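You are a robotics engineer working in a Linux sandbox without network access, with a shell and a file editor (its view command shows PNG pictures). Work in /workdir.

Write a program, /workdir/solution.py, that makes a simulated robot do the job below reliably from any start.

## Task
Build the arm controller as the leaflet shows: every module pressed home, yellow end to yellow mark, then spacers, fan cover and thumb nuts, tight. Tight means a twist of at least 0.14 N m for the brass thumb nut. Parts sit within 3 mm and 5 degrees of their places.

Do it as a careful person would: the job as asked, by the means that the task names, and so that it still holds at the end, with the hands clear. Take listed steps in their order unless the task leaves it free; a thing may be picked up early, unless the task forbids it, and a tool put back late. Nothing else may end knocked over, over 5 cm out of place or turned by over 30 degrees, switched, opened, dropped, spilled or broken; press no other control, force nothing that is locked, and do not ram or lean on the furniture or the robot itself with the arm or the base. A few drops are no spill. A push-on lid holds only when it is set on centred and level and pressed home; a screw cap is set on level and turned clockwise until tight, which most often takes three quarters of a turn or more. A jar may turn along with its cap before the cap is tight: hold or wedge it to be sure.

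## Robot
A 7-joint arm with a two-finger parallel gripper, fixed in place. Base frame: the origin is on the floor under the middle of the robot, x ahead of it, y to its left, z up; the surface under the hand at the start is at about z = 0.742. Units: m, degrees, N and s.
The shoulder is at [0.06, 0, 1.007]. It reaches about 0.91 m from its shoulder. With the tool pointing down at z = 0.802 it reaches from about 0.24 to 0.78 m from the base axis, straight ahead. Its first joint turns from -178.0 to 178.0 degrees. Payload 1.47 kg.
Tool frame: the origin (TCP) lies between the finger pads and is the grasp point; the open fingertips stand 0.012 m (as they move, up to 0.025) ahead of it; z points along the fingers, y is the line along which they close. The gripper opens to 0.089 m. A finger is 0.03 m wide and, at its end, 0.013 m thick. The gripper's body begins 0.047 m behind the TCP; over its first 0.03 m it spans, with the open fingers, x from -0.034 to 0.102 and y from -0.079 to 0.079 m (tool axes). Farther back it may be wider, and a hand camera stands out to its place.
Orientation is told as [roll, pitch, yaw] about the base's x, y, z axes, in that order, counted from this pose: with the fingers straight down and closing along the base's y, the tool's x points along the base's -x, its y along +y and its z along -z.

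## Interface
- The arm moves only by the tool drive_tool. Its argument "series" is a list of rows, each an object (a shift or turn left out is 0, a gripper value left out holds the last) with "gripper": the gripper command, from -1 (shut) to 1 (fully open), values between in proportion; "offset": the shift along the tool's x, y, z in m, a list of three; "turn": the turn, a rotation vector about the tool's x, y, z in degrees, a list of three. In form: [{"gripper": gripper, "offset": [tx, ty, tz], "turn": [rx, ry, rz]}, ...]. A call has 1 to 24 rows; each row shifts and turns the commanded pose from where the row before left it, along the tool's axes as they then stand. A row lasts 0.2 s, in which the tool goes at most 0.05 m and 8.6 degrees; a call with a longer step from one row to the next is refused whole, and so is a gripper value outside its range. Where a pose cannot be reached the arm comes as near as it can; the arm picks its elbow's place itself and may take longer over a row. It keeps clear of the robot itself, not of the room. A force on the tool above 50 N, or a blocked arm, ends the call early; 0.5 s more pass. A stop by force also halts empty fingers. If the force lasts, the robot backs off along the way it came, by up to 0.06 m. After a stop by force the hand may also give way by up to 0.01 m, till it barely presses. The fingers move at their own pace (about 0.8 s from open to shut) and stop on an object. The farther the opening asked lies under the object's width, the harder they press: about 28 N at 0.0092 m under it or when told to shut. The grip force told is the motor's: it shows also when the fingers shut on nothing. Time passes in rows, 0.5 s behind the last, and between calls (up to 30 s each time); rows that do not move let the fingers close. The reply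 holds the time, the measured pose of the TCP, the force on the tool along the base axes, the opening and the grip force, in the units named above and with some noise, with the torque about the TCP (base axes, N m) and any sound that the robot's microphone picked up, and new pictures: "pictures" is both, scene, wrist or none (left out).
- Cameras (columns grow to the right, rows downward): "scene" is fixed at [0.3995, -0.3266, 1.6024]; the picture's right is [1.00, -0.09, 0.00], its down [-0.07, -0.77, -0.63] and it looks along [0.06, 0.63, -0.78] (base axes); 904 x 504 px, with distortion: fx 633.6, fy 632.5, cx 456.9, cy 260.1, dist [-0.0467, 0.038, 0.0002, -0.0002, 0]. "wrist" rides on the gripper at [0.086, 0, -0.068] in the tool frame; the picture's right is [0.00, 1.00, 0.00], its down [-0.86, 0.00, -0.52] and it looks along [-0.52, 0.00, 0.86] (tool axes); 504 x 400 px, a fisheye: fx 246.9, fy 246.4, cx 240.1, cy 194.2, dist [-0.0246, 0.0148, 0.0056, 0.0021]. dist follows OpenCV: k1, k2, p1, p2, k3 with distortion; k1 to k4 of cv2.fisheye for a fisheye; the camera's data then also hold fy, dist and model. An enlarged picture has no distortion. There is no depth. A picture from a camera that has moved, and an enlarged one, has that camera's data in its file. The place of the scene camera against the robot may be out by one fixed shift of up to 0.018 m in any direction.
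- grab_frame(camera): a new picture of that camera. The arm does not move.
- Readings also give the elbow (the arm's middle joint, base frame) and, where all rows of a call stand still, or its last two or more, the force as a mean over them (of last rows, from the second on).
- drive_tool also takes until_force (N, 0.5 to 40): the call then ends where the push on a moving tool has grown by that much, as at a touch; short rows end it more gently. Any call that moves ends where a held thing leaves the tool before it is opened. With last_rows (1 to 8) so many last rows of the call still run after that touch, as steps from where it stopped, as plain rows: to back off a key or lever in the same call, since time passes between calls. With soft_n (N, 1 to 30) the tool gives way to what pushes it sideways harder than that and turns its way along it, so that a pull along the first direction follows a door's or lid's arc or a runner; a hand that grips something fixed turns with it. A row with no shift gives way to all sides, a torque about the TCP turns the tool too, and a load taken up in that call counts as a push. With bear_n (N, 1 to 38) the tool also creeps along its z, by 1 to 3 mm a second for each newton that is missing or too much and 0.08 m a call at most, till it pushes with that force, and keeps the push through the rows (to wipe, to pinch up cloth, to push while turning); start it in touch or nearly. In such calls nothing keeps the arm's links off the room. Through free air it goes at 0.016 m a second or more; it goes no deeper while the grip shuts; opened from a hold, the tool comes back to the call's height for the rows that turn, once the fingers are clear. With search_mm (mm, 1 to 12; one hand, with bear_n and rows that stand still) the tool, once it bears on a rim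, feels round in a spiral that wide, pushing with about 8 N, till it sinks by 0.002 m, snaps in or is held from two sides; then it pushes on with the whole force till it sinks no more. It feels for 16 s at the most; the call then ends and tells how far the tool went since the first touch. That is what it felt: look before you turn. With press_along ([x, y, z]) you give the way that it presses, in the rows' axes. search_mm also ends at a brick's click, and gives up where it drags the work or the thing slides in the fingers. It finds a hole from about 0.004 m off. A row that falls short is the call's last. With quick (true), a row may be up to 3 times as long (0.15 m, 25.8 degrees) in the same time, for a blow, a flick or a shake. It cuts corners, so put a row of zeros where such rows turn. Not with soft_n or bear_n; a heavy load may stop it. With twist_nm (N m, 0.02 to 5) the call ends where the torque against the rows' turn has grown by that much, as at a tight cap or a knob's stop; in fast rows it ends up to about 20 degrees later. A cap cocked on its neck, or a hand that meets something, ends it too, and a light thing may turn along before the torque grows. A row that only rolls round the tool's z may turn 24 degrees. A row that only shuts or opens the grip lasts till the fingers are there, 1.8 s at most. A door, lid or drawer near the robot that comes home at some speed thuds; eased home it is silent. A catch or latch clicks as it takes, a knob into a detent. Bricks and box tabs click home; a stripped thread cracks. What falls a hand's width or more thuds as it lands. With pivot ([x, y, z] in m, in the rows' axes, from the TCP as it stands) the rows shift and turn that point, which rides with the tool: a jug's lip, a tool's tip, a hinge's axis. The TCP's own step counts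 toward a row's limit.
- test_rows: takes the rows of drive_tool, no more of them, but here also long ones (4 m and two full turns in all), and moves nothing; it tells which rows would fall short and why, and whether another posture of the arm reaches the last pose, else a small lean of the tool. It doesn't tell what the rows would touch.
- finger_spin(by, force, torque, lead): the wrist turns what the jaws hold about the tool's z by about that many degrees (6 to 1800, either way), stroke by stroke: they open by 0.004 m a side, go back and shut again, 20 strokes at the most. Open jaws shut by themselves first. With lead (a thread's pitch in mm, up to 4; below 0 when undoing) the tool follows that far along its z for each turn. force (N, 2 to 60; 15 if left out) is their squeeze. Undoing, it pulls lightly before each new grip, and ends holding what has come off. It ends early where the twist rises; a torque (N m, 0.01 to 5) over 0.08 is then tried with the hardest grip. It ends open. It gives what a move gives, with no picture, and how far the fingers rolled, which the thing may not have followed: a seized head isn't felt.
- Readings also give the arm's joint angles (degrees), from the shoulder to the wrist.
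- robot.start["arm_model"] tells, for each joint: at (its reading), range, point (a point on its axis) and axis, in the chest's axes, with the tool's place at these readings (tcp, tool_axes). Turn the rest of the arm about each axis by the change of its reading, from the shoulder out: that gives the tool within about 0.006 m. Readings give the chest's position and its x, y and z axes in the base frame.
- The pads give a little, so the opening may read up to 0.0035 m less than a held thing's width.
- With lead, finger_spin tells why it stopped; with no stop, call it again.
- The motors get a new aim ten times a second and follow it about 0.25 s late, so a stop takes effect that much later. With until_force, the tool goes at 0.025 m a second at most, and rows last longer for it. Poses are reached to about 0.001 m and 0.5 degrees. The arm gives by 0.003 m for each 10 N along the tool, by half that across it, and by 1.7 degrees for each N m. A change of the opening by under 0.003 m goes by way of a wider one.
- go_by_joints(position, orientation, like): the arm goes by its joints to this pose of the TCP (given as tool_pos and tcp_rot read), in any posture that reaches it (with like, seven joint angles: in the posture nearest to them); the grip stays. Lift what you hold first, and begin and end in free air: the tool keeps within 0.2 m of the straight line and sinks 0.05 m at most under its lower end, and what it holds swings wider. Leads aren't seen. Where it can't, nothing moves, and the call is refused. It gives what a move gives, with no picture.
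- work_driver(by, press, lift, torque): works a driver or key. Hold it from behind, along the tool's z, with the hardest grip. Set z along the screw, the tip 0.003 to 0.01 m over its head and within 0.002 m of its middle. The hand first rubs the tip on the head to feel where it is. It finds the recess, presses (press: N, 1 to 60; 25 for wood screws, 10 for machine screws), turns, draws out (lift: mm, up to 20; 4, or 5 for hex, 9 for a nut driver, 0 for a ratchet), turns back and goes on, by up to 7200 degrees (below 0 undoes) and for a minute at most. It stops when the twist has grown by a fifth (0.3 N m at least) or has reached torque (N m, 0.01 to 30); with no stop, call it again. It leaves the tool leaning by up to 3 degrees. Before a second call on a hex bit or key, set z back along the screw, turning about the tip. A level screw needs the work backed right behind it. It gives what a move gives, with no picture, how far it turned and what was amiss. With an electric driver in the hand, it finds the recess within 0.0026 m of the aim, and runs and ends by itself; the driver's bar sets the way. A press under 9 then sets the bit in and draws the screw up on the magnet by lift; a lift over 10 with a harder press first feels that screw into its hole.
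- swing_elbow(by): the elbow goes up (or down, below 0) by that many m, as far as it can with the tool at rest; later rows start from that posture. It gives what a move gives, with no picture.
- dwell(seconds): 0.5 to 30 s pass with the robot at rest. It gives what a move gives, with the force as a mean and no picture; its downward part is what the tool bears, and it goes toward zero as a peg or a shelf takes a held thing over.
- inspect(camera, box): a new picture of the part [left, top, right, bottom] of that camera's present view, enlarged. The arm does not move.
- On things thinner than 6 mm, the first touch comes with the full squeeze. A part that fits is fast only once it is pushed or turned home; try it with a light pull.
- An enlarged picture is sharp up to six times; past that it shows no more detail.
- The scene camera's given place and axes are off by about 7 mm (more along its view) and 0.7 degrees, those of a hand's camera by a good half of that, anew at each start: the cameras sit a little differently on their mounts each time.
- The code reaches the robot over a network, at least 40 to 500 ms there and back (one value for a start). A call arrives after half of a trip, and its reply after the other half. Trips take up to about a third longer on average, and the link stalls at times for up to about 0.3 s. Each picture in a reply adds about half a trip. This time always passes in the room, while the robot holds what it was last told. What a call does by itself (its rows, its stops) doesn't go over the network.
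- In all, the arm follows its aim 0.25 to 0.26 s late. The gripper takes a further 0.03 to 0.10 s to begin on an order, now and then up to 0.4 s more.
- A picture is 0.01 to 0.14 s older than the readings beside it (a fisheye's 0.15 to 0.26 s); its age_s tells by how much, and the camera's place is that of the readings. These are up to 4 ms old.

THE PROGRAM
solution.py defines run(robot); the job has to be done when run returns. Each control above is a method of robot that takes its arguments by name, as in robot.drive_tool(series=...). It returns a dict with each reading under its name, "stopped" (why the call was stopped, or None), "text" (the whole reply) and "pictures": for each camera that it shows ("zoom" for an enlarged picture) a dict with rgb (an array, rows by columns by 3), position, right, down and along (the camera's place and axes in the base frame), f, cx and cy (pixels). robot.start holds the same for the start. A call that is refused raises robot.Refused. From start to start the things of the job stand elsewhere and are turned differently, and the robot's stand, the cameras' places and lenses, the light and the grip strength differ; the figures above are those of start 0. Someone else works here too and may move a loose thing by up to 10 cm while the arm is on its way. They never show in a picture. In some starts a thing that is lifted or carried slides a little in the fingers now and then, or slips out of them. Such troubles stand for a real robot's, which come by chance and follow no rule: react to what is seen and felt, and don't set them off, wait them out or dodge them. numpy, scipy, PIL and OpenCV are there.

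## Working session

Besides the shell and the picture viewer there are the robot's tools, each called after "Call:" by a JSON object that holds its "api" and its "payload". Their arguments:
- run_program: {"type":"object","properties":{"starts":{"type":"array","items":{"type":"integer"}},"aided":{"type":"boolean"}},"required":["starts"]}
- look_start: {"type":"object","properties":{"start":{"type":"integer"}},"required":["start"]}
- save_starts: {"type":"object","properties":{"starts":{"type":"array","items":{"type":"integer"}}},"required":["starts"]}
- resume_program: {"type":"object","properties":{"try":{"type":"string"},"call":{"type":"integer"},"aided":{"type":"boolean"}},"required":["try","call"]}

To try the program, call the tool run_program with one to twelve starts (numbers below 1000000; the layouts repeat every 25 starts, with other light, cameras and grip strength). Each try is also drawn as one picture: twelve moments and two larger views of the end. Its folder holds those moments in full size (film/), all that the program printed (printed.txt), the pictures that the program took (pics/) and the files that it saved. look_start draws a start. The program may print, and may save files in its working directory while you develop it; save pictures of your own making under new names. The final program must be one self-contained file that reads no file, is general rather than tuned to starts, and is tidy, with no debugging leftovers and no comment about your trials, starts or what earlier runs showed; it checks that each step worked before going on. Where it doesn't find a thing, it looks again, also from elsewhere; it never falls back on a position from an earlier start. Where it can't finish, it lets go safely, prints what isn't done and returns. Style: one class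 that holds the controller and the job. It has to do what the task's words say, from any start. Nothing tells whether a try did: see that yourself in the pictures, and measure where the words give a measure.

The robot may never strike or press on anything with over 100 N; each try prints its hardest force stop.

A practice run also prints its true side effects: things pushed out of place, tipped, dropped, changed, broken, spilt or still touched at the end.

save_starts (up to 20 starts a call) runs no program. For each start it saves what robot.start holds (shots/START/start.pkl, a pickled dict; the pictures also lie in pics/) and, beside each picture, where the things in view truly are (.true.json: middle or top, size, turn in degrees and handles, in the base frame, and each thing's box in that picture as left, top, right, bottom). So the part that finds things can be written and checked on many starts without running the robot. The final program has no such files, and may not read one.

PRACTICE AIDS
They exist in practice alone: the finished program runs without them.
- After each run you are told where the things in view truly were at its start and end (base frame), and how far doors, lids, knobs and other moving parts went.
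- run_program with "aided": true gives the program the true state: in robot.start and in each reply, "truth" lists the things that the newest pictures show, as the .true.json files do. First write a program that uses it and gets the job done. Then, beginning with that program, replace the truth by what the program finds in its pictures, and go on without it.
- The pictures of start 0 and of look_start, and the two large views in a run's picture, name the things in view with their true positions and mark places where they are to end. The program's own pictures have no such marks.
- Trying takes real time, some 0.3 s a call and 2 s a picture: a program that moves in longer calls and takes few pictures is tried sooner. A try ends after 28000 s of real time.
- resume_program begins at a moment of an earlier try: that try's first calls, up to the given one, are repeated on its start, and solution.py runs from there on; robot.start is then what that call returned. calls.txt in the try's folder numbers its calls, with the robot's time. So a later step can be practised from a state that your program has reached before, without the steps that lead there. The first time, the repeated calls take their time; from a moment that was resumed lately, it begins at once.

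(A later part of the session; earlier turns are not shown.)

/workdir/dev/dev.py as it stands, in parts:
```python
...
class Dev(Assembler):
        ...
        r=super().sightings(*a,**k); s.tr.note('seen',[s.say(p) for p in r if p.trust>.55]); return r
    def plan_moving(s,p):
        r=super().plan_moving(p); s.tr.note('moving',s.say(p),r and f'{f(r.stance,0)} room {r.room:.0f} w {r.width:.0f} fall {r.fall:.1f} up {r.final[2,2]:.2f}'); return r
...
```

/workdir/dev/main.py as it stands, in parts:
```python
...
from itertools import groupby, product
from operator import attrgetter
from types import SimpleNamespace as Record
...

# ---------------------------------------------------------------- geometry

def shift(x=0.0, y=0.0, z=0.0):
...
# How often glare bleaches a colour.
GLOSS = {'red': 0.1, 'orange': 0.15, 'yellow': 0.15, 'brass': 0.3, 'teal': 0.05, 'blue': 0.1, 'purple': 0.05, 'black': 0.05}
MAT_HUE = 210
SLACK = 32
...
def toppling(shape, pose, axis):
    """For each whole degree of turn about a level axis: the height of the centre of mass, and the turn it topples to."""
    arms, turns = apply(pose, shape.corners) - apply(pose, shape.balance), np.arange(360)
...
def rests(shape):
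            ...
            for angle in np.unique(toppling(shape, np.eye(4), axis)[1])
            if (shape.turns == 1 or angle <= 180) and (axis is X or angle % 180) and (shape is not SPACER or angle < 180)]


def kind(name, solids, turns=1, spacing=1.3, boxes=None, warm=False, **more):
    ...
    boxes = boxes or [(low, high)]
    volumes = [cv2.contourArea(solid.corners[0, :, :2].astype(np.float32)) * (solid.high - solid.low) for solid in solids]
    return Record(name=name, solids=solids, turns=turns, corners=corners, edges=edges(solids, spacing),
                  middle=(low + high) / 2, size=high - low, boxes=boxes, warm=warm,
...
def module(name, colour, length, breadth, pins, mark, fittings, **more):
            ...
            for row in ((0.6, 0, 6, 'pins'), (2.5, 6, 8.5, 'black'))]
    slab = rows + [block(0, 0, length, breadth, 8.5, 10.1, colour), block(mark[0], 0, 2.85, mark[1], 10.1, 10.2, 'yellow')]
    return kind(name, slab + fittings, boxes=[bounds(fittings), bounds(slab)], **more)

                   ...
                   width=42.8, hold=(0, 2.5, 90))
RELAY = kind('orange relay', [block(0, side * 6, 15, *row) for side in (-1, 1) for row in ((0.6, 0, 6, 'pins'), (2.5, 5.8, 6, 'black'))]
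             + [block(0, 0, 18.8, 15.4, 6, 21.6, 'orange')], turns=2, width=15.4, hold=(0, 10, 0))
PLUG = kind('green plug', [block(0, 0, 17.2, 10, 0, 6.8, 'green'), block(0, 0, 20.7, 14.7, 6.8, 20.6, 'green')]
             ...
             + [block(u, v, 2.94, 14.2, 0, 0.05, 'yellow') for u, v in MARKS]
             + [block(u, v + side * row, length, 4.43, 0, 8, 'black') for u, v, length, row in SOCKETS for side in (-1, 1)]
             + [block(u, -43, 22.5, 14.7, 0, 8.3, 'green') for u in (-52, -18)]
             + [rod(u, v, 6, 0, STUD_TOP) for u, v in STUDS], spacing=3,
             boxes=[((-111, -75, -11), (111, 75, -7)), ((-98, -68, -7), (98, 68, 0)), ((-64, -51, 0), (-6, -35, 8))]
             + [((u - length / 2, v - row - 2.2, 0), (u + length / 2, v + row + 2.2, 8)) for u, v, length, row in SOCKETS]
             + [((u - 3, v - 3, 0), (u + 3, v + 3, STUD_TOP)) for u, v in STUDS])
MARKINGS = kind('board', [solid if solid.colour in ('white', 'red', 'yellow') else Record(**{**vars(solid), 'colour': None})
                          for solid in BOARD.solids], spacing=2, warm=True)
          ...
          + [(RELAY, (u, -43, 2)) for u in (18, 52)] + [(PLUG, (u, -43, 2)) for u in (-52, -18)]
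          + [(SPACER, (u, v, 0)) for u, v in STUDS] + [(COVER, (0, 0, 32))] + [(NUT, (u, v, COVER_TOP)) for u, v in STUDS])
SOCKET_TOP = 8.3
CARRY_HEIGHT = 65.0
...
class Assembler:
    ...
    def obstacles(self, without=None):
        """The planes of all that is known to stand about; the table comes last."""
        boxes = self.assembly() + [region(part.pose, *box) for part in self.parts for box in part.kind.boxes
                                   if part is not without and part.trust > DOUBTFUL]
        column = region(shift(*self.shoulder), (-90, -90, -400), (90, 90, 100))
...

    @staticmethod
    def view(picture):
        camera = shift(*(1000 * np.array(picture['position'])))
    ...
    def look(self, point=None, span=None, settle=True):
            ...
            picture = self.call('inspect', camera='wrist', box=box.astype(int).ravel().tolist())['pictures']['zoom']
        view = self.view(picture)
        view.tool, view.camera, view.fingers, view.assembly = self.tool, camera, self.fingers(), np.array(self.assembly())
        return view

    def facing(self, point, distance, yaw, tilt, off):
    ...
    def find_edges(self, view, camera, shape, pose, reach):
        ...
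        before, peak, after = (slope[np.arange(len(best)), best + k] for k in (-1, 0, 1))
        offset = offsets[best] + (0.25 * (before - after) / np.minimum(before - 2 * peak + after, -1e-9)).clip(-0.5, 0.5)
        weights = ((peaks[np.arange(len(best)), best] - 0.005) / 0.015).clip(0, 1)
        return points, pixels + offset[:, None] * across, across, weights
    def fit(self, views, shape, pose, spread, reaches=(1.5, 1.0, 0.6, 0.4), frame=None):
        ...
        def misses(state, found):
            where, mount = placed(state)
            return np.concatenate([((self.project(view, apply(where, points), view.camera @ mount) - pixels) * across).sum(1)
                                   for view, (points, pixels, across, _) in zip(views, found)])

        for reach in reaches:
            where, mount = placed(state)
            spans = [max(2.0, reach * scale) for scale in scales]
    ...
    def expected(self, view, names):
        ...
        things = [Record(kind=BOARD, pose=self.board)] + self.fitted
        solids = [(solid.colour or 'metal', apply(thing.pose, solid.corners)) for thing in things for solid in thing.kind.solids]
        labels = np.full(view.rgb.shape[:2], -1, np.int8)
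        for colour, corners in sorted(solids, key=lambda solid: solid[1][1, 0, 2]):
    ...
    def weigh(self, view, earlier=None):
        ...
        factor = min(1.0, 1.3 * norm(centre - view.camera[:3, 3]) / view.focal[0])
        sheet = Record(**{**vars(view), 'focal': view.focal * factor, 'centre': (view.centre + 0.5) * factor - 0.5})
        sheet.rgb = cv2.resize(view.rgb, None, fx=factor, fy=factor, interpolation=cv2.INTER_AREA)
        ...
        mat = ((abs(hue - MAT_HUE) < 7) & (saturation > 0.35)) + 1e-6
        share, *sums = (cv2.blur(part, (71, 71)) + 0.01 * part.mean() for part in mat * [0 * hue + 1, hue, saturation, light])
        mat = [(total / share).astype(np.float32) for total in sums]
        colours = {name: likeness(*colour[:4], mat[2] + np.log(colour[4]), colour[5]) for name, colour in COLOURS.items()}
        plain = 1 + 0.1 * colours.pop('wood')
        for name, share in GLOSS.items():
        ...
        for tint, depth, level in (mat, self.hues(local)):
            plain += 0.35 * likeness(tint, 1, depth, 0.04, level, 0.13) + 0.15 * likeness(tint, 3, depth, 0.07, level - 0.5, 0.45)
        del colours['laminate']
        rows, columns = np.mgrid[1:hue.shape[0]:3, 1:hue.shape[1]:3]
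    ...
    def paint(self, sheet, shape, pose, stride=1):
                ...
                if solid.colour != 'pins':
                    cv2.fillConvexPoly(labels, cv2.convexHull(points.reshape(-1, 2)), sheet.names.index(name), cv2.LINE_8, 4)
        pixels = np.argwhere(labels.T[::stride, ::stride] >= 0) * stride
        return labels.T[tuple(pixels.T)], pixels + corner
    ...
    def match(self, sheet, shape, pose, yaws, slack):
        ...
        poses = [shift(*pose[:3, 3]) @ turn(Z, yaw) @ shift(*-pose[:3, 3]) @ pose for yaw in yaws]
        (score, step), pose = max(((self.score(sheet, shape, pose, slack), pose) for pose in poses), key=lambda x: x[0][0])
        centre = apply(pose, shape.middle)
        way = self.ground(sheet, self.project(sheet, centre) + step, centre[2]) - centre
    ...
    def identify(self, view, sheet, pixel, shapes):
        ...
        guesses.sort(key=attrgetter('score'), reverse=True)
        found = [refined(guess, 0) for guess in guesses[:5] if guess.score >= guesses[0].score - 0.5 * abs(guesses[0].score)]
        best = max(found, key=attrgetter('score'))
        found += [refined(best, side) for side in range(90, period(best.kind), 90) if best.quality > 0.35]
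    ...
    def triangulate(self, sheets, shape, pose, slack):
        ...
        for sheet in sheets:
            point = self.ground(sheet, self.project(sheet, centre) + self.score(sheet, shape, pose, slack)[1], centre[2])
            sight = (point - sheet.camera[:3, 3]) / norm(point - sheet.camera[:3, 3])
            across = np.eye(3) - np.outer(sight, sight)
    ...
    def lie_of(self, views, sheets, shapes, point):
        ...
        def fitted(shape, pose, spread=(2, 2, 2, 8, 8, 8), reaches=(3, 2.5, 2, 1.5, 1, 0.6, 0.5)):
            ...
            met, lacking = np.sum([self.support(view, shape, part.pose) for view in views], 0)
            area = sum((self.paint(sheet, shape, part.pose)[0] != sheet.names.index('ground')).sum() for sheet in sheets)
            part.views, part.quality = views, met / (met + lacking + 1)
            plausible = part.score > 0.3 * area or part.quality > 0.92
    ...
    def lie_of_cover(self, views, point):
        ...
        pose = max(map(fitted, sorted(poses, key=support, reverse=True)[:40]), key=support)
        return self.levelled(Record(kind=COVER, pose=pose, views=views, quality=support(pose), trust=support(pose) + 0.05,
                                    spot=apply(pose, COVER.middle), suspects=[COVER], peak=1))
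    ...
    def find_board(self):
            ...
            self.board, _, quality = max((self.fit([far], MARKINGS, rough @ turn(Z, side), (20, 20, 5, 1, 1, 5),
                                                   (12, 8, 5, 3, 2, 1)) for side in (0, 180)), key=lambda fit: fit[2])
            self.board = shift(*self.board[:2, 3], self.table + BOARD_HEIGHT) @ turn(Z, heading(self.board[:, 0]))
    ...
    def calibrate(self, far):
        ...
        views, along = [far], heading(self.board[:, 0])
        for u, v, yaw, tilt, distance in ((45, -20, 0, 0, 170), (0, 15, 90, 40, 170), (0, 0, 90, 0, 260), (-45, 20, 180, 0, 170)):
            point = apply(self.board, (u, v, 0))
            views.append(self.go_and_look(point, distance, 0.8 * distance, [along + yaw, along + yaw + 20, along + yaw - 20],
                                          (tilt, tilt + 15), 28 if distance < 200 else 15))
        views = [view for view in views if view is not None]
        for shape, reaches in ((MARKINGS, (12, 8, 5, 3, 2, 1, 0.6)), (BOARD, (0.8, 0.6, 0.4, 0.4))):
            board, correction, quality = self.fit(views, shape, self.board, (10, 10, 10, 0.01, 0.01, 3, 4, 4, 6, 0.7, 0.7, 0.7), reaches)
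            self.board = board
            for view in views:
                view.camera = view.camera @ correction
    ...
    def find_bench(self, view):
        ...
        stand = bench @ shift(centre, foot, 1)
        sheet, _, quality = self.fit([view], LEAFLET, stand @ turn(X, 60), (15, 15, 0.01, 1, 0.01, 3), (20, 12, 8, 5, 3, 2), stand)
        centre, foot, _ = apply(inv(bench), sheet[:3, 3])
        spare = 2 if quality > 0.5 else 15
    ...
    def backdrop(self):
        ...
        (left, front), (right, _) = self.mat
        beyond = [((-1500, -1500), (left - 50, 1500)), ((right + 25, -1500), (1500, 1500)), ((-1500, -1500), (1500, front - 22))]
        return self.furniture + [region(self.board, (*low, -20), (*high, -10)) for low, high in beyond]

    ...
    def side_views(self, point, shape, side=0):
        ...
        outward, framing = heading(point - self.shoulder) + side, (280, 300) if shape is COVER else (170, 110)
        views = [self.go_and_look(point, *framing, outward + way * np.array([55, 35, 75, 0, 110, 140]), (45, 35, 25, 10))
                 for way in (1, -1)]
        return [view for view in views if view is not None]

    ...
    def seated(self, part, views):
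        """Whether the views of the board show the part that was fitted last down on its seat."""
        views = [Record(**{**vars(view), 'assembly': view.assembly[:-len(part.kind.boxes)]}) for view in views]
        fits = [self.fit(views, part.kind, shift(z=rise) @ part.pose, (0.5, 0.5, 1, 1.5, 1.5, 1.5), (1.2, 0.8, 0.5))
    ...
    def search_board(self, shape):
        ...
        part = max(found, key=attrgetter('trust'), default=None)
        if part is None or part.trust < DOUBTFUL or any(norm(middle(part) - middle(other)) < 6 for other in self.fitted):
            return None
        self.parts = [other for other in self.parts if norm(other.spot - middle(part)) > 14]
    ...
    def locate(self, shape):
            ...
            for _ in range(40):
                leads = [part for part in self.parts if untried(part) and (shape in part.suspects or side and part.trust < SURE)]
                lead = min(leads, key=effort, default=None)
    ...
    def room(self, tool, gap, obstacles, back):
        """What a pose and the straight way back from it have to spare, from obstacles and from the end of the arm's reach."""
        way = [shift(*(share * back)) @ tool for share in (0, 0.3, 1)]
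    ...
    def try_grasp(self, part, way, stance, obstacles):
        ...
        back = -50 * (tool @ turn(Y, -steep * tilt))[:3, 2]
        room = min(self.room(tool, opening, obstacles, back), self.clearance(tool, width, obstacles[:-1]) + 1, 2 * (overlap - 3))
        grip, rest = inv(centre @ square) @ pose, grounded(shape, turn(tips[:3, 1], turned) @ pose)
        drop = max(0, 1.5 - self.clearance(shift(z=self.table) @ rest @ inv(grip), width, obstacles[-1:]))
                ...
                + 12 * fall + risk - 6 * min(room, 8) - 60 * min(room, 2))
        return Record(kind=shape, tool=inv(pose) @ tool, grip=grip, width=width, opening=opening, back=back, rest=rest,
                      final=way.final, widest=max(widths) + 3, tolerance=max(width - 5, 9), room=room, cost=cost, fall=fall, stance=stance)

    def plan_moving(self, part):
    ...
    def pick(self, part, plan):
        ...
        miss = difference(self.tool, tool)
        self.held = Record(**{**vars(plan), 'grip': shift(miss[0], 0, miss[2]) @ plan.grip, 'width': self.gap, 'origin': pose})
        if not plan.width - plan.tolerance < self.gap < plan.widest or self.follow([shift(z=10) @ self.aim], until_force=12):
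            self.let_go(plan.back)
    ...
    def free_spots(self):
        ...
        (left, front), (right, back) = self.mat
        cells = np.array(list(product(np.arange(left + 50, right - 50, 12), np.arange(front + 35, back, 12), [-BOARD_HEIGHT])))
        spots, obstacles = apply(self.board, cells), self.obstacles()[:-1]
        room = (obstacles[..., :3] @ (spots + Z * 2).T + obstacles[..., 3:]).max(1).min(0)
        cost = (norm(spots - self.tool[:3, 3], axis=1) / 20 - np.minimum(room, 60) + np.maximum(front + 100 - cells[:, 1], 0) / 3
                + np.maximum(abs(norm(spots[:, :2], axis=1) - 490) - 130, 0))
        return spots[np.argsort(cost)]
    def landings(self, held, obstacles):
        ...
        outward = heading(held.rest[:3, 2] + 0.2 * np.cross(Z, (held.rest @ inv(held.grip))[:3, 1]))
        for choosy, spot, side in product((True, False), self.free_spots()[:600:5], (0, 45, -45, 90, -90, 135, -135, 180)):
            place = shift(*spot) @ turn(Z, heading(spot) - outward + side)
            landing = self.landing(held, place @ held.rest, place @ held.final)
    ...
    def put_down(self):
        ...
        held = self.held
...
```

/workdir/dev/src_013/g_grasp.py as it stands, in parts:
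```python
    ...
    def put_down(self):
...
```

```bash
cd /workdir/dev; cp main.py main_pre.py; cat > /tmp/e.py <<'E'
from ed import *
sub(A,'''# ---------------------------------------------------------------- geometry
''','''def altered(record, **changes):
    return Record(**{**vars(record), **changes})


# ---------------------------------------------------------------- geometry
''')
sub(B,"'brass': 0.3, 'teal': 0.05, 'blue'","'brass': 0.3,\n         'teal': 0.05, 'blue'")
sub(B,"For each whole degree of turn about a level axis: the height of the centre of mass, and the turn it topples to.","For each degree of turn about a level axis: the height of the centre of mass, and the turn it topples to.")
sub(B,"""            if (shape.turns == 1 or angle <= 180) and (axis is X or angle % 180) and (shape is not SPACER or angle < 180)]""","""            if (shape.turns == 1 or angle <= 180) and (axis is X or angle % 180)
            and (shape is not SPACER or angle < 180)]""")
sub(B,"(solid.high - solid.low) for solid in solids]","(solid.high - solid.low)\n               for solid in solids]")
sub(B,"8.5, 10.1, colour), block(mark[0]","8.5, 10.1, colour),\n                   block(mark[0]")
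sub(B,"RELAY = kind('orange relay', [block(0, side * 6, 15, *row) for side in (-1, 1) for row in","RELAY = kind('orange relay', [block(0, side * 6, 15, *row) for side in (-1, 1)\n                              for row in")
sub(B,"4.43, 0, 8, 'black') for u, v","4.43, 0, 8, 'black')\n                for u, v")
sub(B,"v + row + 2.2, 8)) for u, v","v + row + 2.2, 8))\n                for u, v")
sub(B,"Record(**{**vars(solid), 'colour': None})","altered(solid, colour=None)")
sub(B,"[(COVER, (0, 0, 32))] + [(NUT","[(COVER, (0, 0, 32))]\n          + [(NUT")
sub(C,"""        view = self.view(picture)
        view.tool, view.camera, view.fingers, view.assembly = self.tool, camera, self.fingers(), np.array(self.assembly())
        return view
""","""        return altered(self.view(picture), tool=self.tool, camera=camera, fingers=self.fingers(),
                       assembly=np.array(self.assembly()))
""")
sub(D,"""        offset = offsets[best] + (0.25 * (before - after) / np.minimum(before - 2 * peak + after, -1e-9)).clip(-0.5, 0.5)
""","""        bend = np.minimum(before - 2 * peak + after, -1e-9)
        offset = offsets[best] + (0.25 * (before - after) / bend).clip(-0.5, 0.5)
""")
between(D,"            return np.concatenate([((self.project(view","        for reach in reaches","""            return np.concatenate([
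                ((self.project(view, apply(where, points), view.camera @ mount) - pixels) * across).sum(1)
                for view, (points, pixels, across, _) in zip(views, found)])

""")
sub(E,"apply(thing.pose, solid.corners)) for thing","apply(thing.pose, solid.corners))\n                  for thing")
sub(E,"Record(**{**vars(view), 'focal': view.focal * factor, 'centre': (view.centre + 0.5) * factor - 0.5})","altered(view, focal=view.focal * factor, centre=(view.centre + 0.5) * factor - 0.5)")
sub(E,"0.01 * part.mean() for part","0.01 * part.mean()\n                        for part")
sub(E,"colour[5]) for name, colour","colour[5])\n                   for name, colour")
sub(E,"level, 0.13) + 0.15 * likeness","level, 0.13)\n            plain += 0.15 * likeness")
sub(E,"""                    cv2.fillConvexPoly(labels, cv2.convexHull(points.reshape(-1, 2)), sheet.names.index(name), cv2.LINE_8, 4)
""","""                    outline = cv2.convexHull(points.reshape(-1, 2))
                    cv2.fillConvexPoly(labels, outline, sheet.names.index(name), cv2.LINE_8, 4)
""")
sub(E,"""        (score, step), pose = max(((self.score(sheet, shape, pose, slack), pose) for pose in poses), key=lambda x: x[0][0])
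""","""        score, step, pose = max(((*self.score(sheet, shape, pose, slack), pose) for pose in poses), key=itemgetter(0))
""")
sub(A,"from operator import attrgetter","from operator import attrgetter, itemgetter")
for p,n in ((F,2),(H,1)): sub(p,"key=lambda fit: fit[2]","key=itemgetter(2)",n)
sub(E,"""        found = [refined(guess, 0) for guess in guesses[:5] if guess.score >= guesses[0].score - 0.5 * abs(guesses[0].score)]
""","""        least = guesses[0].score - 0.5 * abs(guesses[0].score)
        found = [refined(guess, 0) for guess in guesses[:5] if guess.score >= least]
""")
sub(E,"""            point = self.ground(sheet, self.project(sheet, centre) + self.score(sheet, shape, pose, slack)[1], centre[2])
""","""            pixel = self.project(sheet, centre) + self.score(sheet, shape, pose, slack)[1]
            point = self.ground(sheet, pixel, centre[2])
""")
sub(E,"sheet.names.index('ground')).sum() for sheet in sheets)","sheet.names.index('ground')).sum()\n                       for sheet in sheets)")
between(E,"        return self.levelled(Record(kind=COVER","    @staticmethod\n    def levelled","""        quality = support(pose)
        return self.levelled(Record(kind=COVER, pose=pose, views=views, quality=quality, trust=quality + 0.05,
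                                    spot=apply(pose, COVER.middle), suspects=[COVER], peak=1))

""")
between(F,"        for u, v, yaw, tilt, distance in","            self.board = board","""        for u, v, yaw, tilt, distance in ((45, -20, 0, 0, 170), (0, 15, 90, 40, 170),
                                          (0, 0, 90, 0, 260), (-45, 20, 180, 0, 170)):
            point, yaws = apply(self.board, (u, v, 0)), along + yaw + np.array([0, 20, -20])
            off = 28 if distance < 200 else 15
            views.append(self.go_and_look(point, distance, 0.8 * distance, yaws, (tilt, tilt + 15), off))
        views = [view for view in views if view is not None]
        spread = (10, 10, 10, 0.01, 0.01, 3, 4, 4, 6, 0.7, 0.7, 0.7)
        for shape, reaches in ((MARKINGS, (12, 8, 5, 3, 2, 1, 0.6)), (BOARD, (0.8, 0.6, 0.4, 0.4))):
""")
sub(F,"            self.board = board\n","            self.board, correction, quality = self.fit(views, shape, self.board, spread, reaches)\n")
sub(F,"(15, 15, 0.01, 1, 0.01, 3), (20,","(15, 15, 0.01, 1, 0.01, 3),\n                                     (20,")
sub(F,"(1500, 1500)), ((-1500, -1500), (1500, front","(1500, 1500)),\n                  ((-1500, -1500), (1500, front")
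sub(F,"""        views = [self.go_and_look(point, *framing, outward + way * np.array([55, 35, 75, 0, 110, 140]), (45, 35, 25, 10))
                 for way in (1, -1)]
""","""        yaws = np.array([55, 35, 75, 0, 110, 140])
        views = [self.go_and_look(point, *framing, outward + way * yaws, (45, 35, 25, 10)) for way in (1, -1)]
""")
sub(F,"""        if part is None or part.trust < DOUBTFUL or any(norm(middle(part) - middle(other)) < 6 for other in self.fitted):
""","""        if part is None or part.trust < DOUBTFUL or any(norm(middle(part) - middle(old)) < 6 for old in self.fitted):
""")
sub(F,"for part in self.parts if untried(part) and (shape","for part in self.parts\n                         if untried(part) and (shape")
sub(F,"Record(**{**vars(view), 'assembly': view.assembly[:-len(part.kind.boxes)]})","altered(view, assembly=view.assembly[:-len(part.kind.boxes)])")
sub(G,"What a pose and the straight way back from it have to spare, from obstacles and from the end of the arm's reach.","What a pose and the straight way back from it have to spare, from obstacles and in the arm's reach.")
sub(G,"obstacles[:-1]) + 1, 2 * (overlap - 3))","obstacles[:-1]) + 1,\n                   2 * (overlap - 3))")
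sub(G,"""back=back, rest=rest,
                      final=way.final, widest=max(widths) + 3, tolerance=max(width - 5, 9), room=room, cost=cost, fall=fall, stance=stance)""","""back=back, rest=rest,
                      final=way.final, widest=max(widths) + 3, tolerance=max(width - 5, 9),
                      room=room, cost=cost, fall=fall)""")
sub(G,"Record(**{**vars(plan), 'grip': shift(miss[0], 0, miss[2]) @ plan.grip, 'width': self.gap, 'origin': pose})","altered(plan, grip=shift(miss[0], 0, miss[2]) @ plan.grip, width=self.gap, origin=pose)")
sub(G,"""        if not plan.width - plan.tolerance < self.gap < plan.widest or self.follow(""","""        gripped = plan.width - plan.tolerance < self.gap < plan.widest
        if not gripped or self.follow(""")
sub(G,"""        cells = np.array(list(product(np.arange(left + 50, right - 50, 12), np.arange(front + 35, back, 12), [-BOARD_HEIGHT])))
""","""        columns, rows = np.arange(left + 50, right - 50, 12), np.arange(front + 35, back, 12)
        cells = np.array(list(product(columns, rows, [-BOARD_HEIGHT])))
""")
sub(G,"np.minimum(room, 60) + np.maximum(front","np.minimum(room, 60)\n                + np.maximum(front")
sub(G,"""        for choosy, spot, side in product((True, False), self.free_spots()[:600:5], (0, 45, -45, 90, -90, 135, -135, 180)):
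""","""        sides = (0, 45, -45, 90, -90, 135, -135, 180)
        for choosy, spot, side in product((True, False), self.free_spots()[:600:5], sides):
""")
sub(G,"obstacles[:-1]) > 8 and self.reachable(landing","obstacles[:-1]) > 8\n                    and self.reachable(landing")
sub(G,"""        landings = [self.landing(held, held.origin, held.origin)] if held.kind is COVER else self.landings(held, self.obstacles())
""","""        if held.kind is COVER:
            landings = [self.landing(held, held.origin, held.origin)]
        else:
            landings = self.landings(held, self.obstacles())
""")
V='/workdir/dev/dev.py'
sub(V,"    def plan_moving(s,p):","    def try_grasp(s,part,way,stance,o):\n        r=super().try_grasp(part,way,stance,o); r.stance=stance; return r\n    def plan_moving(s,p):")
E
PYTHONPATH=. python /tmp/e.py && ./build.sh; awk 'length>120{print NR":"$0}' main.py; cd ..; cat > tmp/eq.py <<'E'
import sys,importlib; sys.path.insert(0,'/workdir/dev')
import data, main, main_pre, numpy as np, pickle
from types import SimpleNamespace as Record
res=[]
for m in (main_pre,main):
    D=data.run_views('021_start187'); st=pickle.load(open('/workdir/shots/12/start.pkl','rb')); a=m.Assembler(Record(start=st,Refused=KeyError))
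    for k in 'mount board furniture mat tiles'.split(): setattr(a,k,D[k])
    a.table=a.board[2,3]-11; out=[]
    for v in D['views'][8:11]: out+=[(p.kind.name,round(p.trust,4),p.pose.round(3).tolist()) for p in a.sightings(v,m.KINDS)]
    V=[D['by'][c] for c in (960,963,966)]; pt=m.apply(a.board,(-176,60,-11)); r=a.lie_of(V,[a.weigh(v) for v in V],[m.SPACER,m.NUT],pt); out.append((r.kind.name,round(r.trust,4),r.pose.round(3).tolist())); print(r.kind.name,r.trust,r.pose[2,2])
    out.append(a.free_spots()[:5].round(2).tolist()); res.append(out)
print(len(res[0]),res[0]==res[1])
E
python tmp/eq.py; cp dev/main.py solution.py
```

```text
1629 main.py
spacer 1.1933774834437085 -0.9998746695141711
spacer 1.1933774834437085 -0.9998746695141711
22 True
```

Call:
{"api": "run_program", "payload": {"starts": [13,14,15,16,17,18], "aided": false}}

```text
start 13: the program ran to its end; ended at 2131 s after 943 calls; force stops 0; side effects: none; picture: runs/022_start13/film.png
truly, at the start (base frame, m): white cover spacer middle [0.269, 0.715, 0.758], turned 130.0 degrees; white cover spacer middle [0.32, 0.532, 0.758], turned -161.0 degrees; white cover spacer middle [0.362, 0.579, 0.758], turned 80.0 degrees; white cover spacer middle [0.049, 0.574, 0.758], turned -111.0 degrees; clear fan cover middle [0.165, 0.532, 0.753], turned 45.0 degrees; red driver module middle [0.412, 0.508, 0.753], turned 142.0 degrees; purple driver module middle [0.368, 0.219, 0.753], turned -80.0 degrees; purple driver module middle [0.441, 0.196, 0.753], turned 47.0 degrees; red driver module middle [0.418, 0.229, 0.753], turned 101.0 degrees; blue processor stick middle [0.661, 0.324, 0.749], turned 7.0 degrees; black radio module middle [0.165, 0.388, 0.749], turned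 34.0 degrees; teal power module middle [0.487, 0.278, 0.752], turned -35.0 degrees; orange relay middle [0.539, 0.334, 0.753], turned 163.0 degrees; orange relay middle [0.567, 0.162, 0.753], turned -59.0 degrees; green terminal plug middle [0.492, 0.189, 0.752], turned -160.0 degrees; green terminal plug middle [0.308, 0.257, 0.752], turned 137.0 degrees
truly, at the end (base frame, m): white cover spacer middle [0.235, 0.416, 0.769], turned 24.0 degrees; white cover spacer middle [0.316, 0.498, 0.769], turned -126.0 degrees; white cover spacer middle [0.441, 0.373, 0.769], turned 34.0 degrees; white cover spacer middle [0.359, 0.292, 0.769], turned 101.0 degrees; clear fan cover middle [0.338, 0.395, 0.796], turned -45.0 degrees; red driver module middle [0.327, 0.456, 0.766], turned -45.0 degrees; purple driver module middle [0.351, 0.432, 0.767], turned -45.0 degrees; purple driver module middle [0.376, 0.408, 0.766], turned -45.0 degrees; red driver module middle [0.4, 0.384, 0.767], turned -45.0 degrees; blue processor stick middle [0.299, 0.429, 0.763], turned -45.0 degrees; black radio module middle [0.338, 0.391, 0.763], turned -45.0 degrees; teal power module middle [0.375, 0.354, 0.765], turned -45.0 degrees; orange relay middle [0.32, 0.352, 0.766], turned 135.0 degrees; orange relay middle [0.344, 0.327, 0.766], turned -45.0 degrees; green terminal plug middle [0.295, 0.377, 0.765], turned -45.0 degrees; green terminal plug middle [0.271, 0.401, 0.765], turned 135.0 degrees
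Trying again: a move ended early: stopped in row 9: the held thing left the tool; the commanded pose is now the measured one.
Trying again: a move ended early: stopped in row 22: the held thing left the tool; the commanded pose is now the measured one.
Trying again: a move ended early: stopped in row 8: the held thing left the tool; the commanded pose is now the measured one.
The controller is built.

start 14: the program ran to its end; ended at 2282 s after 926 calls; force stops 0; side effects: none; picture: runs/022_start14/film.png
truly, at the start (base frame, m): white cover spacer middle [0.461, 0.578, 0.758], turned 108.0 degrees; white cover spacer middle [0.602, 0.351, 0.758], turned 152.0 degrees; white cover spacer middle [0.599, 0.393, 0.758], turned 39.0 degrees; white cover spacer middle [0.567, 0.372, 0.758], turned 69.0 degrees; clear fan cover middle [0.31, 0.457, 0.753], turned 32.0 degrees; red driver module middle [0.706, 0.055, 0.753], turned -52.0 degrees; purple driver module middle [0.778, 0.239, 0.753], turned -137.0 degrees; purple driver module middle [0.571, 0.428, 0.753], turned -41.0 degrees; red driver module middle [0.647, 0.19, 0.753], turned 172.0 degrees; blue processor stick middle [0.482, 0.139, 0.749], turned 127.0 degrees; black radio module middle [0.881, 0.234, 0.749], turned 126.0 degrees; teal power module middle [0.729, 0.101, 0.752], turned -77.0 degrees; orange relay middle [0.746, 0.153, 0.753], turned -76.0 degrees; orange relay middle [0.542, 0.116, 0.753], turned 132.0 degrees; green terminal plug middle [0.649, 0.135, 0.752], turned 44.0 degrees; green terminal plug middle [0.511, 0.419, 0.752], turned -171.0 degrees
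truly, at the end (base frame, m): white cover spacer middle [0.412, 0.31, 0.769], turned 6.0 degrees; white cover spacer middle [0.617, 0.267, 0.769], turned 144.0 degrees; white cover spacer middle [0.536, 0.185, 0.769], turned -6.0 degrees; white cover spacer middle [0.494, 0.392, 0.769], turned 83.0 degrees; clear fan cover middle [0.516, 0.289, 0.796], turned -45.0 degrees; red driver module middle [0.576, 0.278, 0.766], turned -44.0 degrees; purple driver module middle [0.552, 0.302, 0.766], turned -45.0 degrees; purple driver module middle [0.528, 0.326, 0.766], turned -45.0 degrees; red driver module middle [0.504, 0.35, 0.767], turned -45.0 degrees; blue processor stick middle [0.476, 0.323, 0.763], turned -44.0 degrees; black radio module middle [0.515, 0.284, 0.763], turned -45.0 degrees; teal power module middle [0.552, 0.247, 0.765], turned -44.0 degrees; orange relay middle [0.521, 0.221, 0.766], turned -45.0 degrees; orange relay middle [0.497, 0.245, 0.766], turned 135.0 degrees; green terminal plug middle [0.472, 0.271, 0.765], turned 135.0 degrees; green terminal plug middle [0.448, 0.295, 0.765], turned -45.0 degrees
The controller is built.

start 15: the program ran to its end; ended at 2856 s after 1097 calls; force stops 0; side effects: none; picture: runs/022_start15/film.png
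truly, at the start (base frame, m): white cover spacer middle [0.26, 0.624, 0.758], turned -160.0 degrees; white cover spacer middle [0.4, 0.549, 0.758], turned -38.0 degrees; white cover spacer middle [0.427, 0.45, 0.758], turned 158.0 degrees; white cover spacer middle [0.375, 0.528, 0.758], turned -124.0 degrees; clear fan cover middle [0.213, 0.473, 0.753], turned -72.0 degrees; red driver module middle [0.391, 0.204, 0.753], turned 153.0 degrees; purple driver module middle [0.63, 0.078, 0.753], turned 32.0 degrees; purple driver module middle [0.443, 0.163, 0.753], turned -35.0 degrees; red driver module middle [0.582, 0.317, 0.753], turned 164.0 degrees; blue processor stick middle [0.451, 0.105, 0.749], turned 82.0 degrees; black radio module middle [0.545, 0.114, 0.749], turned -76.0 degrees; teal power module middle [0.286, 0.273, 0.752], turned 89.0 degrees; orange relay middle [0.56, 0.379, 0.753], turned -15.0 degrees; orange relay middle [0.627, 0.296, 0.753], turned -40.0 degrees; green terminal plug middle [0.507, 0.176, 0.752], turned 155.0 degrees; green terminal plug middle [0.34, 0.21, 0.752], turned 165.0 degrees
truly, at the end (base frame, m): white cover spacer middle [0.305, 0.346, 0.769], turned 113.0 degrees; white cover spacer middle [0.43, 0.22, 0.769], turned -6.0 degrees; white cover spacer middle [0.387, 0.428, 0.769], turned 154.0 degrees; white cover spacer middle [0.512, 0.303, 0.769], turned 151.0 degrees; clear fan cover middle [0.408, 0.324, 0.796], turned -45.0 degrees; red driver module middle [0.398, 0.386, 0.766], turned -45.0 degrees; purple driver module middle [0.446, 0.337, 0.767], turned -45.0 degrees; purple driver module middle [0.422, 0.361, 0.767], turned -45.0 degrees; red driver module middle [0.47, 0.313, 0.766], turned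 -45.0 degrees; blue processor stick middle [0.37, 0.359, 0.763], turned -45.0 degrees; black radio module middle [0.409, 0.32, 0.763], turned -45.0 degrees; teal power module middle [0.445, 0.283, 0.765], turned -45.0 degrees; orange relay middle [0.391, 0.281, 0.766], turned 135.0 degrees; orange relay middle [0.415, 0.257, 0.766], turned 135.0 degrees; green terminal plug middle [0.365, 0.306, 0.765], turned 135.0 degrees; green terminal plug middle [0.341, 0.331, 0.765], turned 135.0 degrees
Trying again: a move ended early: stopped in row 7: the held thing left the tool; the commanded pose is now the measured one.
Trying again: a move ended early: stopped in row 10: the held thing left the tool; the commanded pose is now the measured one.
Trying again: the thumb nut has slipped.
The controller is built.

start 16: the program ran to its end; ended at 2059 s after 904 calls; force stops 0; side effects: none; picture: runs/022_start16/film.png
truly, at the start (base frame, m): white cover spacer middle [0.444, 0.46, 0.758], turned -94.0 degrees; white cover spacer middle [0.632, 0.379, 0.758], turned -138.0 degrees; white cover spacer middle [0.711, 0.31, 0.758], turned -160.0 degrees; white cover spacer middle [0.361, 0.298, 0.758], turned 127.0 degrees; clear fan cover middle [0.299, 0.477, 0.753], turned 37.0 degrees; red driver module middle [0.504, 0.463, 0.753], turned 175.0 degrees; purple driver module middle [0.41, 0.221, 0.753], turned 158.0 degrees; purple driver module middle [0.666, 0.085, 0.753], turned -110.0 degrees; red driver module middle [0.677, 0.291, 0.753], turned 129.0 degrees; blue processor stick middle [0.564, 0.441, 0.749], turned -177.0 degrees; black radio module middle [0.684, 0.188, 0.749], turned 99.0 degrees; teal power module middle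 [0.471, 0.176, 0.752], turned 120.0 degrees; orange relay middle [0.659, 0.329, 0.753], turned -110.0 degrees; orange relay middle [0.86, 0.224, 0.753], turned 62.0 degrees; green terminal plug middle [0.381, 0.256, 0.752], turned 159.0 degrees; green terminal plug middle [0.6, 0.067, 0.752], turned -158.0 degrees
truly, at the end (base frame, m): white cover spacer middle [0.536, 0.185, 0.769], turned -176.0 degrees; white cover spacer middle [0.494, 0.392, 0.769], turned -104.0 degrees; white cover spacer middle [0.412, 0.31, 0.769], turned 101.0 degrees; white cover spacer middle [0.618, 0.267, 0.769], turned 41.0 degrees; clear fan cover middle [0.515, 0.289, 0.796], turned -45.0 degrees; red driver module middle [0.576, 0.278, 0.767], turned -45.0 degrees; purple driver module middle [0.528, 0.326, 0.767], turned -45.0 degrees; purple driver module middle [0.552, 0.302, 0.766], turned -45.0 degrees; red driver module middle [0.504, 0.35, 0.766], turned -45.0 degrees; blue processor stick middle [0.476, 0.323, 0.763], turned -45.0 degrees; black radio module middle [0.515, 0.284, 0.763], turned -45.0 degrees; teal power module middle [0.552, 0.247, 0.765], turned -45.0 degrees; orange relay middle [0.497, 0.245, 0.766], turned -45.0 degrees; orange relay middle [0.521, 0.221, 0.766], turned 135.0 degrees; green terminal plug middle [0.447, 0.295, 0.765], turned 135.0 degrees; green terminal plug middle [0.472, 0.271, 0.765], turned -45.0 degrees
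The controller is built.

start 17: the program ran to its end; ended at 1955 s after 816 calls; force stops 0; side effects: none; picture: runs/022_start17/film.png
truly, at the start (base frame, m): white cover spacer middle [0.191, 0.645, 0.758], turned -106.0 degrees; white cover spacer middle [0.25, 0.682, 0.758], turned 175.0 degrees; white cover spacer middle [0.432, 0.372, 0.758], turned -64.0 degrees; white cover spacer middle [0.367, 0.516, 0.758], turned -70.0 degrees; clear fan cover middle [0.117, 0.519, 0.753], turned 47.0 degrees; red driver module middle [0.53, 0.203, 0.753], turned -15.0 degrees; purple driver module middle [0.224, 0.274, 0.753], turned 148.0 degrees; purple driver module middle [0.5, 0.053, 0.753], turned -77.0 degrees; red driver module middle [0.438, 0.009, 0.753], turned -108.0 degrees; blue processor stick middle [0.458, 0.137, 0.749], turned 141.0 degrees; black radio module middle [0.407, 0.194, 0.749], turned -178.0 degrees; teal power module middle [0.481, 0.187, 0.752], turned 115.0 degrees; orange relay middle [0.501, 0.328, 0.753], turned -1.0 degrees; orange relay middle [0.637, 0.242, 0.753], turned -156.0 degrees; green terminal plug middle [0.373, 0.137, 0.752], turned 50.0 degrees; green terminal plug middle [0.172, 0.387, 0.752], turned -120.0 degrees
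truly, at the end (base frame, m): white cover spacer middle [0.36, 0.22, 0.769], turned -74.0 degrees; white cover spacer middle [0.235, 0.346, 0.769], turned -149.0 degrees; white cover spacer middle [0.317, 0.427, 0.769], turned -28.0 degrees; white cover spacer middle [0.441, 0.303, 0.769], turned -135.0 degrees; clear fan cover middle [0.339, 0.324, 0.796], turned -45.0 degrees; red driver module middle [0.327, 0.385, 0.767], turned -45.0 degrees; purple driver module middle [0.352, 0.361, 0.767], turned -45.0 degrees; purple driver module middle [0.376, 0.337, 0.767], turned -45.0 degrees; red driver module middle [0.4, 0.313, 0.767], turned -45.0 degrees; blue processor stick middle [0.299, 0.359, 0.763], turned -45.0 degrees; black radio module middle [0.338, 0.32, 0.763], turned -45.0 degrees; teal power module middle [0.375, 0.283, 0.765], turned -45.0 degrees; orange relay middle [0.321, 0.281, 0.766], turned -45.0 degrees; orange relay middle [0.344, 0.257, 0.766], turned 135.0 degrees; green terminal plug middle [0.295, 0.306, 0.765], turned 135.0 degrees; green terminal plug middle [0.271, 0.33, 0.765], turned 135.0 degrees
The controller is built.

start 18: the program ran to its end; ended at 2689 s after 1122 calls; force stops 0; side effects: none; picture: runs/022_start18/film.png
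truly, at the start (base frame, m): white cover spacer middle [0.341, 0.636, 0.758], turned -33.0 degrees; white cover spacer middle [0.364, 0.594, 0.758], turned 46.0 degrees; white cover spacer middle [0.352, 0.509, 0.758], turned 60.0 degrees; white cover spacer middle [0.286, 0.285, 0.758], turned 155.0 degrees; clear fan cover middle [0.243, 0.425, 0.753], turned 136.0 degrees; red driver module middle [0.418, 0.117, 0.753], turned 47.0 degrees; purple driver module middle [0.438, 0.478, 0.753], turned 115.0 degrees; purple driver module middle [0.553, 0.119, 0.753], turned 149.0 degrees; red driver module middle [0.596, 0.284, 0.753], turned -92.0 degrees; blue processor stick middle [0.374, 0.465, 0.749], turned 86.0 degrees; black radio module middle [0.511, 0.069, 0.749], turned -27.0 degrees; teal power module middle [0.666, 0.095, 0.752], turned -5.0 degrees; orange relay middle [0.812, 0.298, 0.753], turned 4.0 degrees; orange relay middle [0.596, 0.068, 0.753], turned -167.0 degrees; green terminal plug middle [0.524, 0.156, 0.752], turned 136.0 degrees; green terminal plug middle [0.428, 0.177, 0.752], turned 133.0 degrees
truly, at the end (base frame, m): white cover spacer middle [0.341, 0.309, 0.769], turned -18.0 degrees; white cover spacer middle [0.548, 0.268, 0.769], turned 36.0 degrees; white cover spacer middle [0.465, 0.186, 0.769], turned 69.0 degrees; white cover spacer middle [0.423, 0.392, 0.769], turned 154.0 degrees; clear fan cover middle [0.445, 0.289, 0.796], turned 135.0 degrees; red driver module middle [0.506, 0.278, 0.767], turned -45.0 degrees; purple driver module middle [0.458, 0.326, 0.767], turned -45.0 degrees; purple driver module middle [0.482, 0.302, 0.766], turned -45.0 degrees; red driver module middle [0.433, 0.35, 0.767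], turned -45.0 degrees; blue processor stick middle [0.405, 0.323, 0.763], turned -45.0 degrees; black radio module middle [0.444, 0.284, 0.763], turned -45.0 degrees; teal power module middle [0.481, 0.247, 0.765], turned -45.0 degrees; orange relay middle [0.451, 0.221, 0.766], turned -45.0 degrees; orange relay middle [0.426, 0.245, 0.766], turned 135.0 degrees; green terminal plug middle [0.401, 0.271, 0.765], turned 135.0 degrees; green terminal plug middle [0.377, 0.295, 0.765], turned 135.0 degrees
Trying again: the fingers met something on their way to the spacer.
The controller is built.
```

```bash
cd /workdir; ls runs/022_start13 runs/022_start13/film | head -40; cat runs/022_start13/printed.txt; cat > tmp/ends.py <<'E'
import sys,glob,os; sys.path.insert(0,'/workdir/dev')
from data import *
ims=[]
for r in sorted(glob.glob(f'/workdir/runs/{sys.argv[1]}_*'),key=lambda r:int(r.split('start')[1])):
    fs=sorted(glob.glob(r+'/pics/*zoom*.png'),key=lambda f:int(os.path.basename(f).split('_')[0]))
    for f in fs[-3:-1] if len(sys.argv)<3 else fs[-2:-1]:
        im=cv2.imread(f)[...,::-1]; h,w=im.shape[:2]; im=cv2.resize(im[h//6:-h//7,w//7:-w//7],(440,420),interpolation=cv2.INTER_AREA); cv2.putText(im,r.split('start')[1],(4,20),0,.7,(255,255,0),2); ims.append(im)
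sheet(ims,4)
E
python tmp/ends.py 022
```

```text
runs/022_start13:
calls.txt
film
film.png
pics
printed.txt
solution.py

runs/022_start13/film:
00_0s.png
01_45s.png
02_93s.png
03_149s.png
04_266s.png
05_425s.png
06_692s.png
07_855s.png
08_1057s.png
09_1302s.png
10_1670s.png
11_2131s.png
Trying again: a move ended early: stopped in row 9: the held thing left the tool; the commanded pose is now the measured one.
Trying again: a move ended early: stopped in row 22: the held thing left the tool; the commanded pose is now the measured one.
Trying again: a move ended early: stopped in row 8: the held thing left the tool; the commanded pose is now the measured one.
The controller is built.
```

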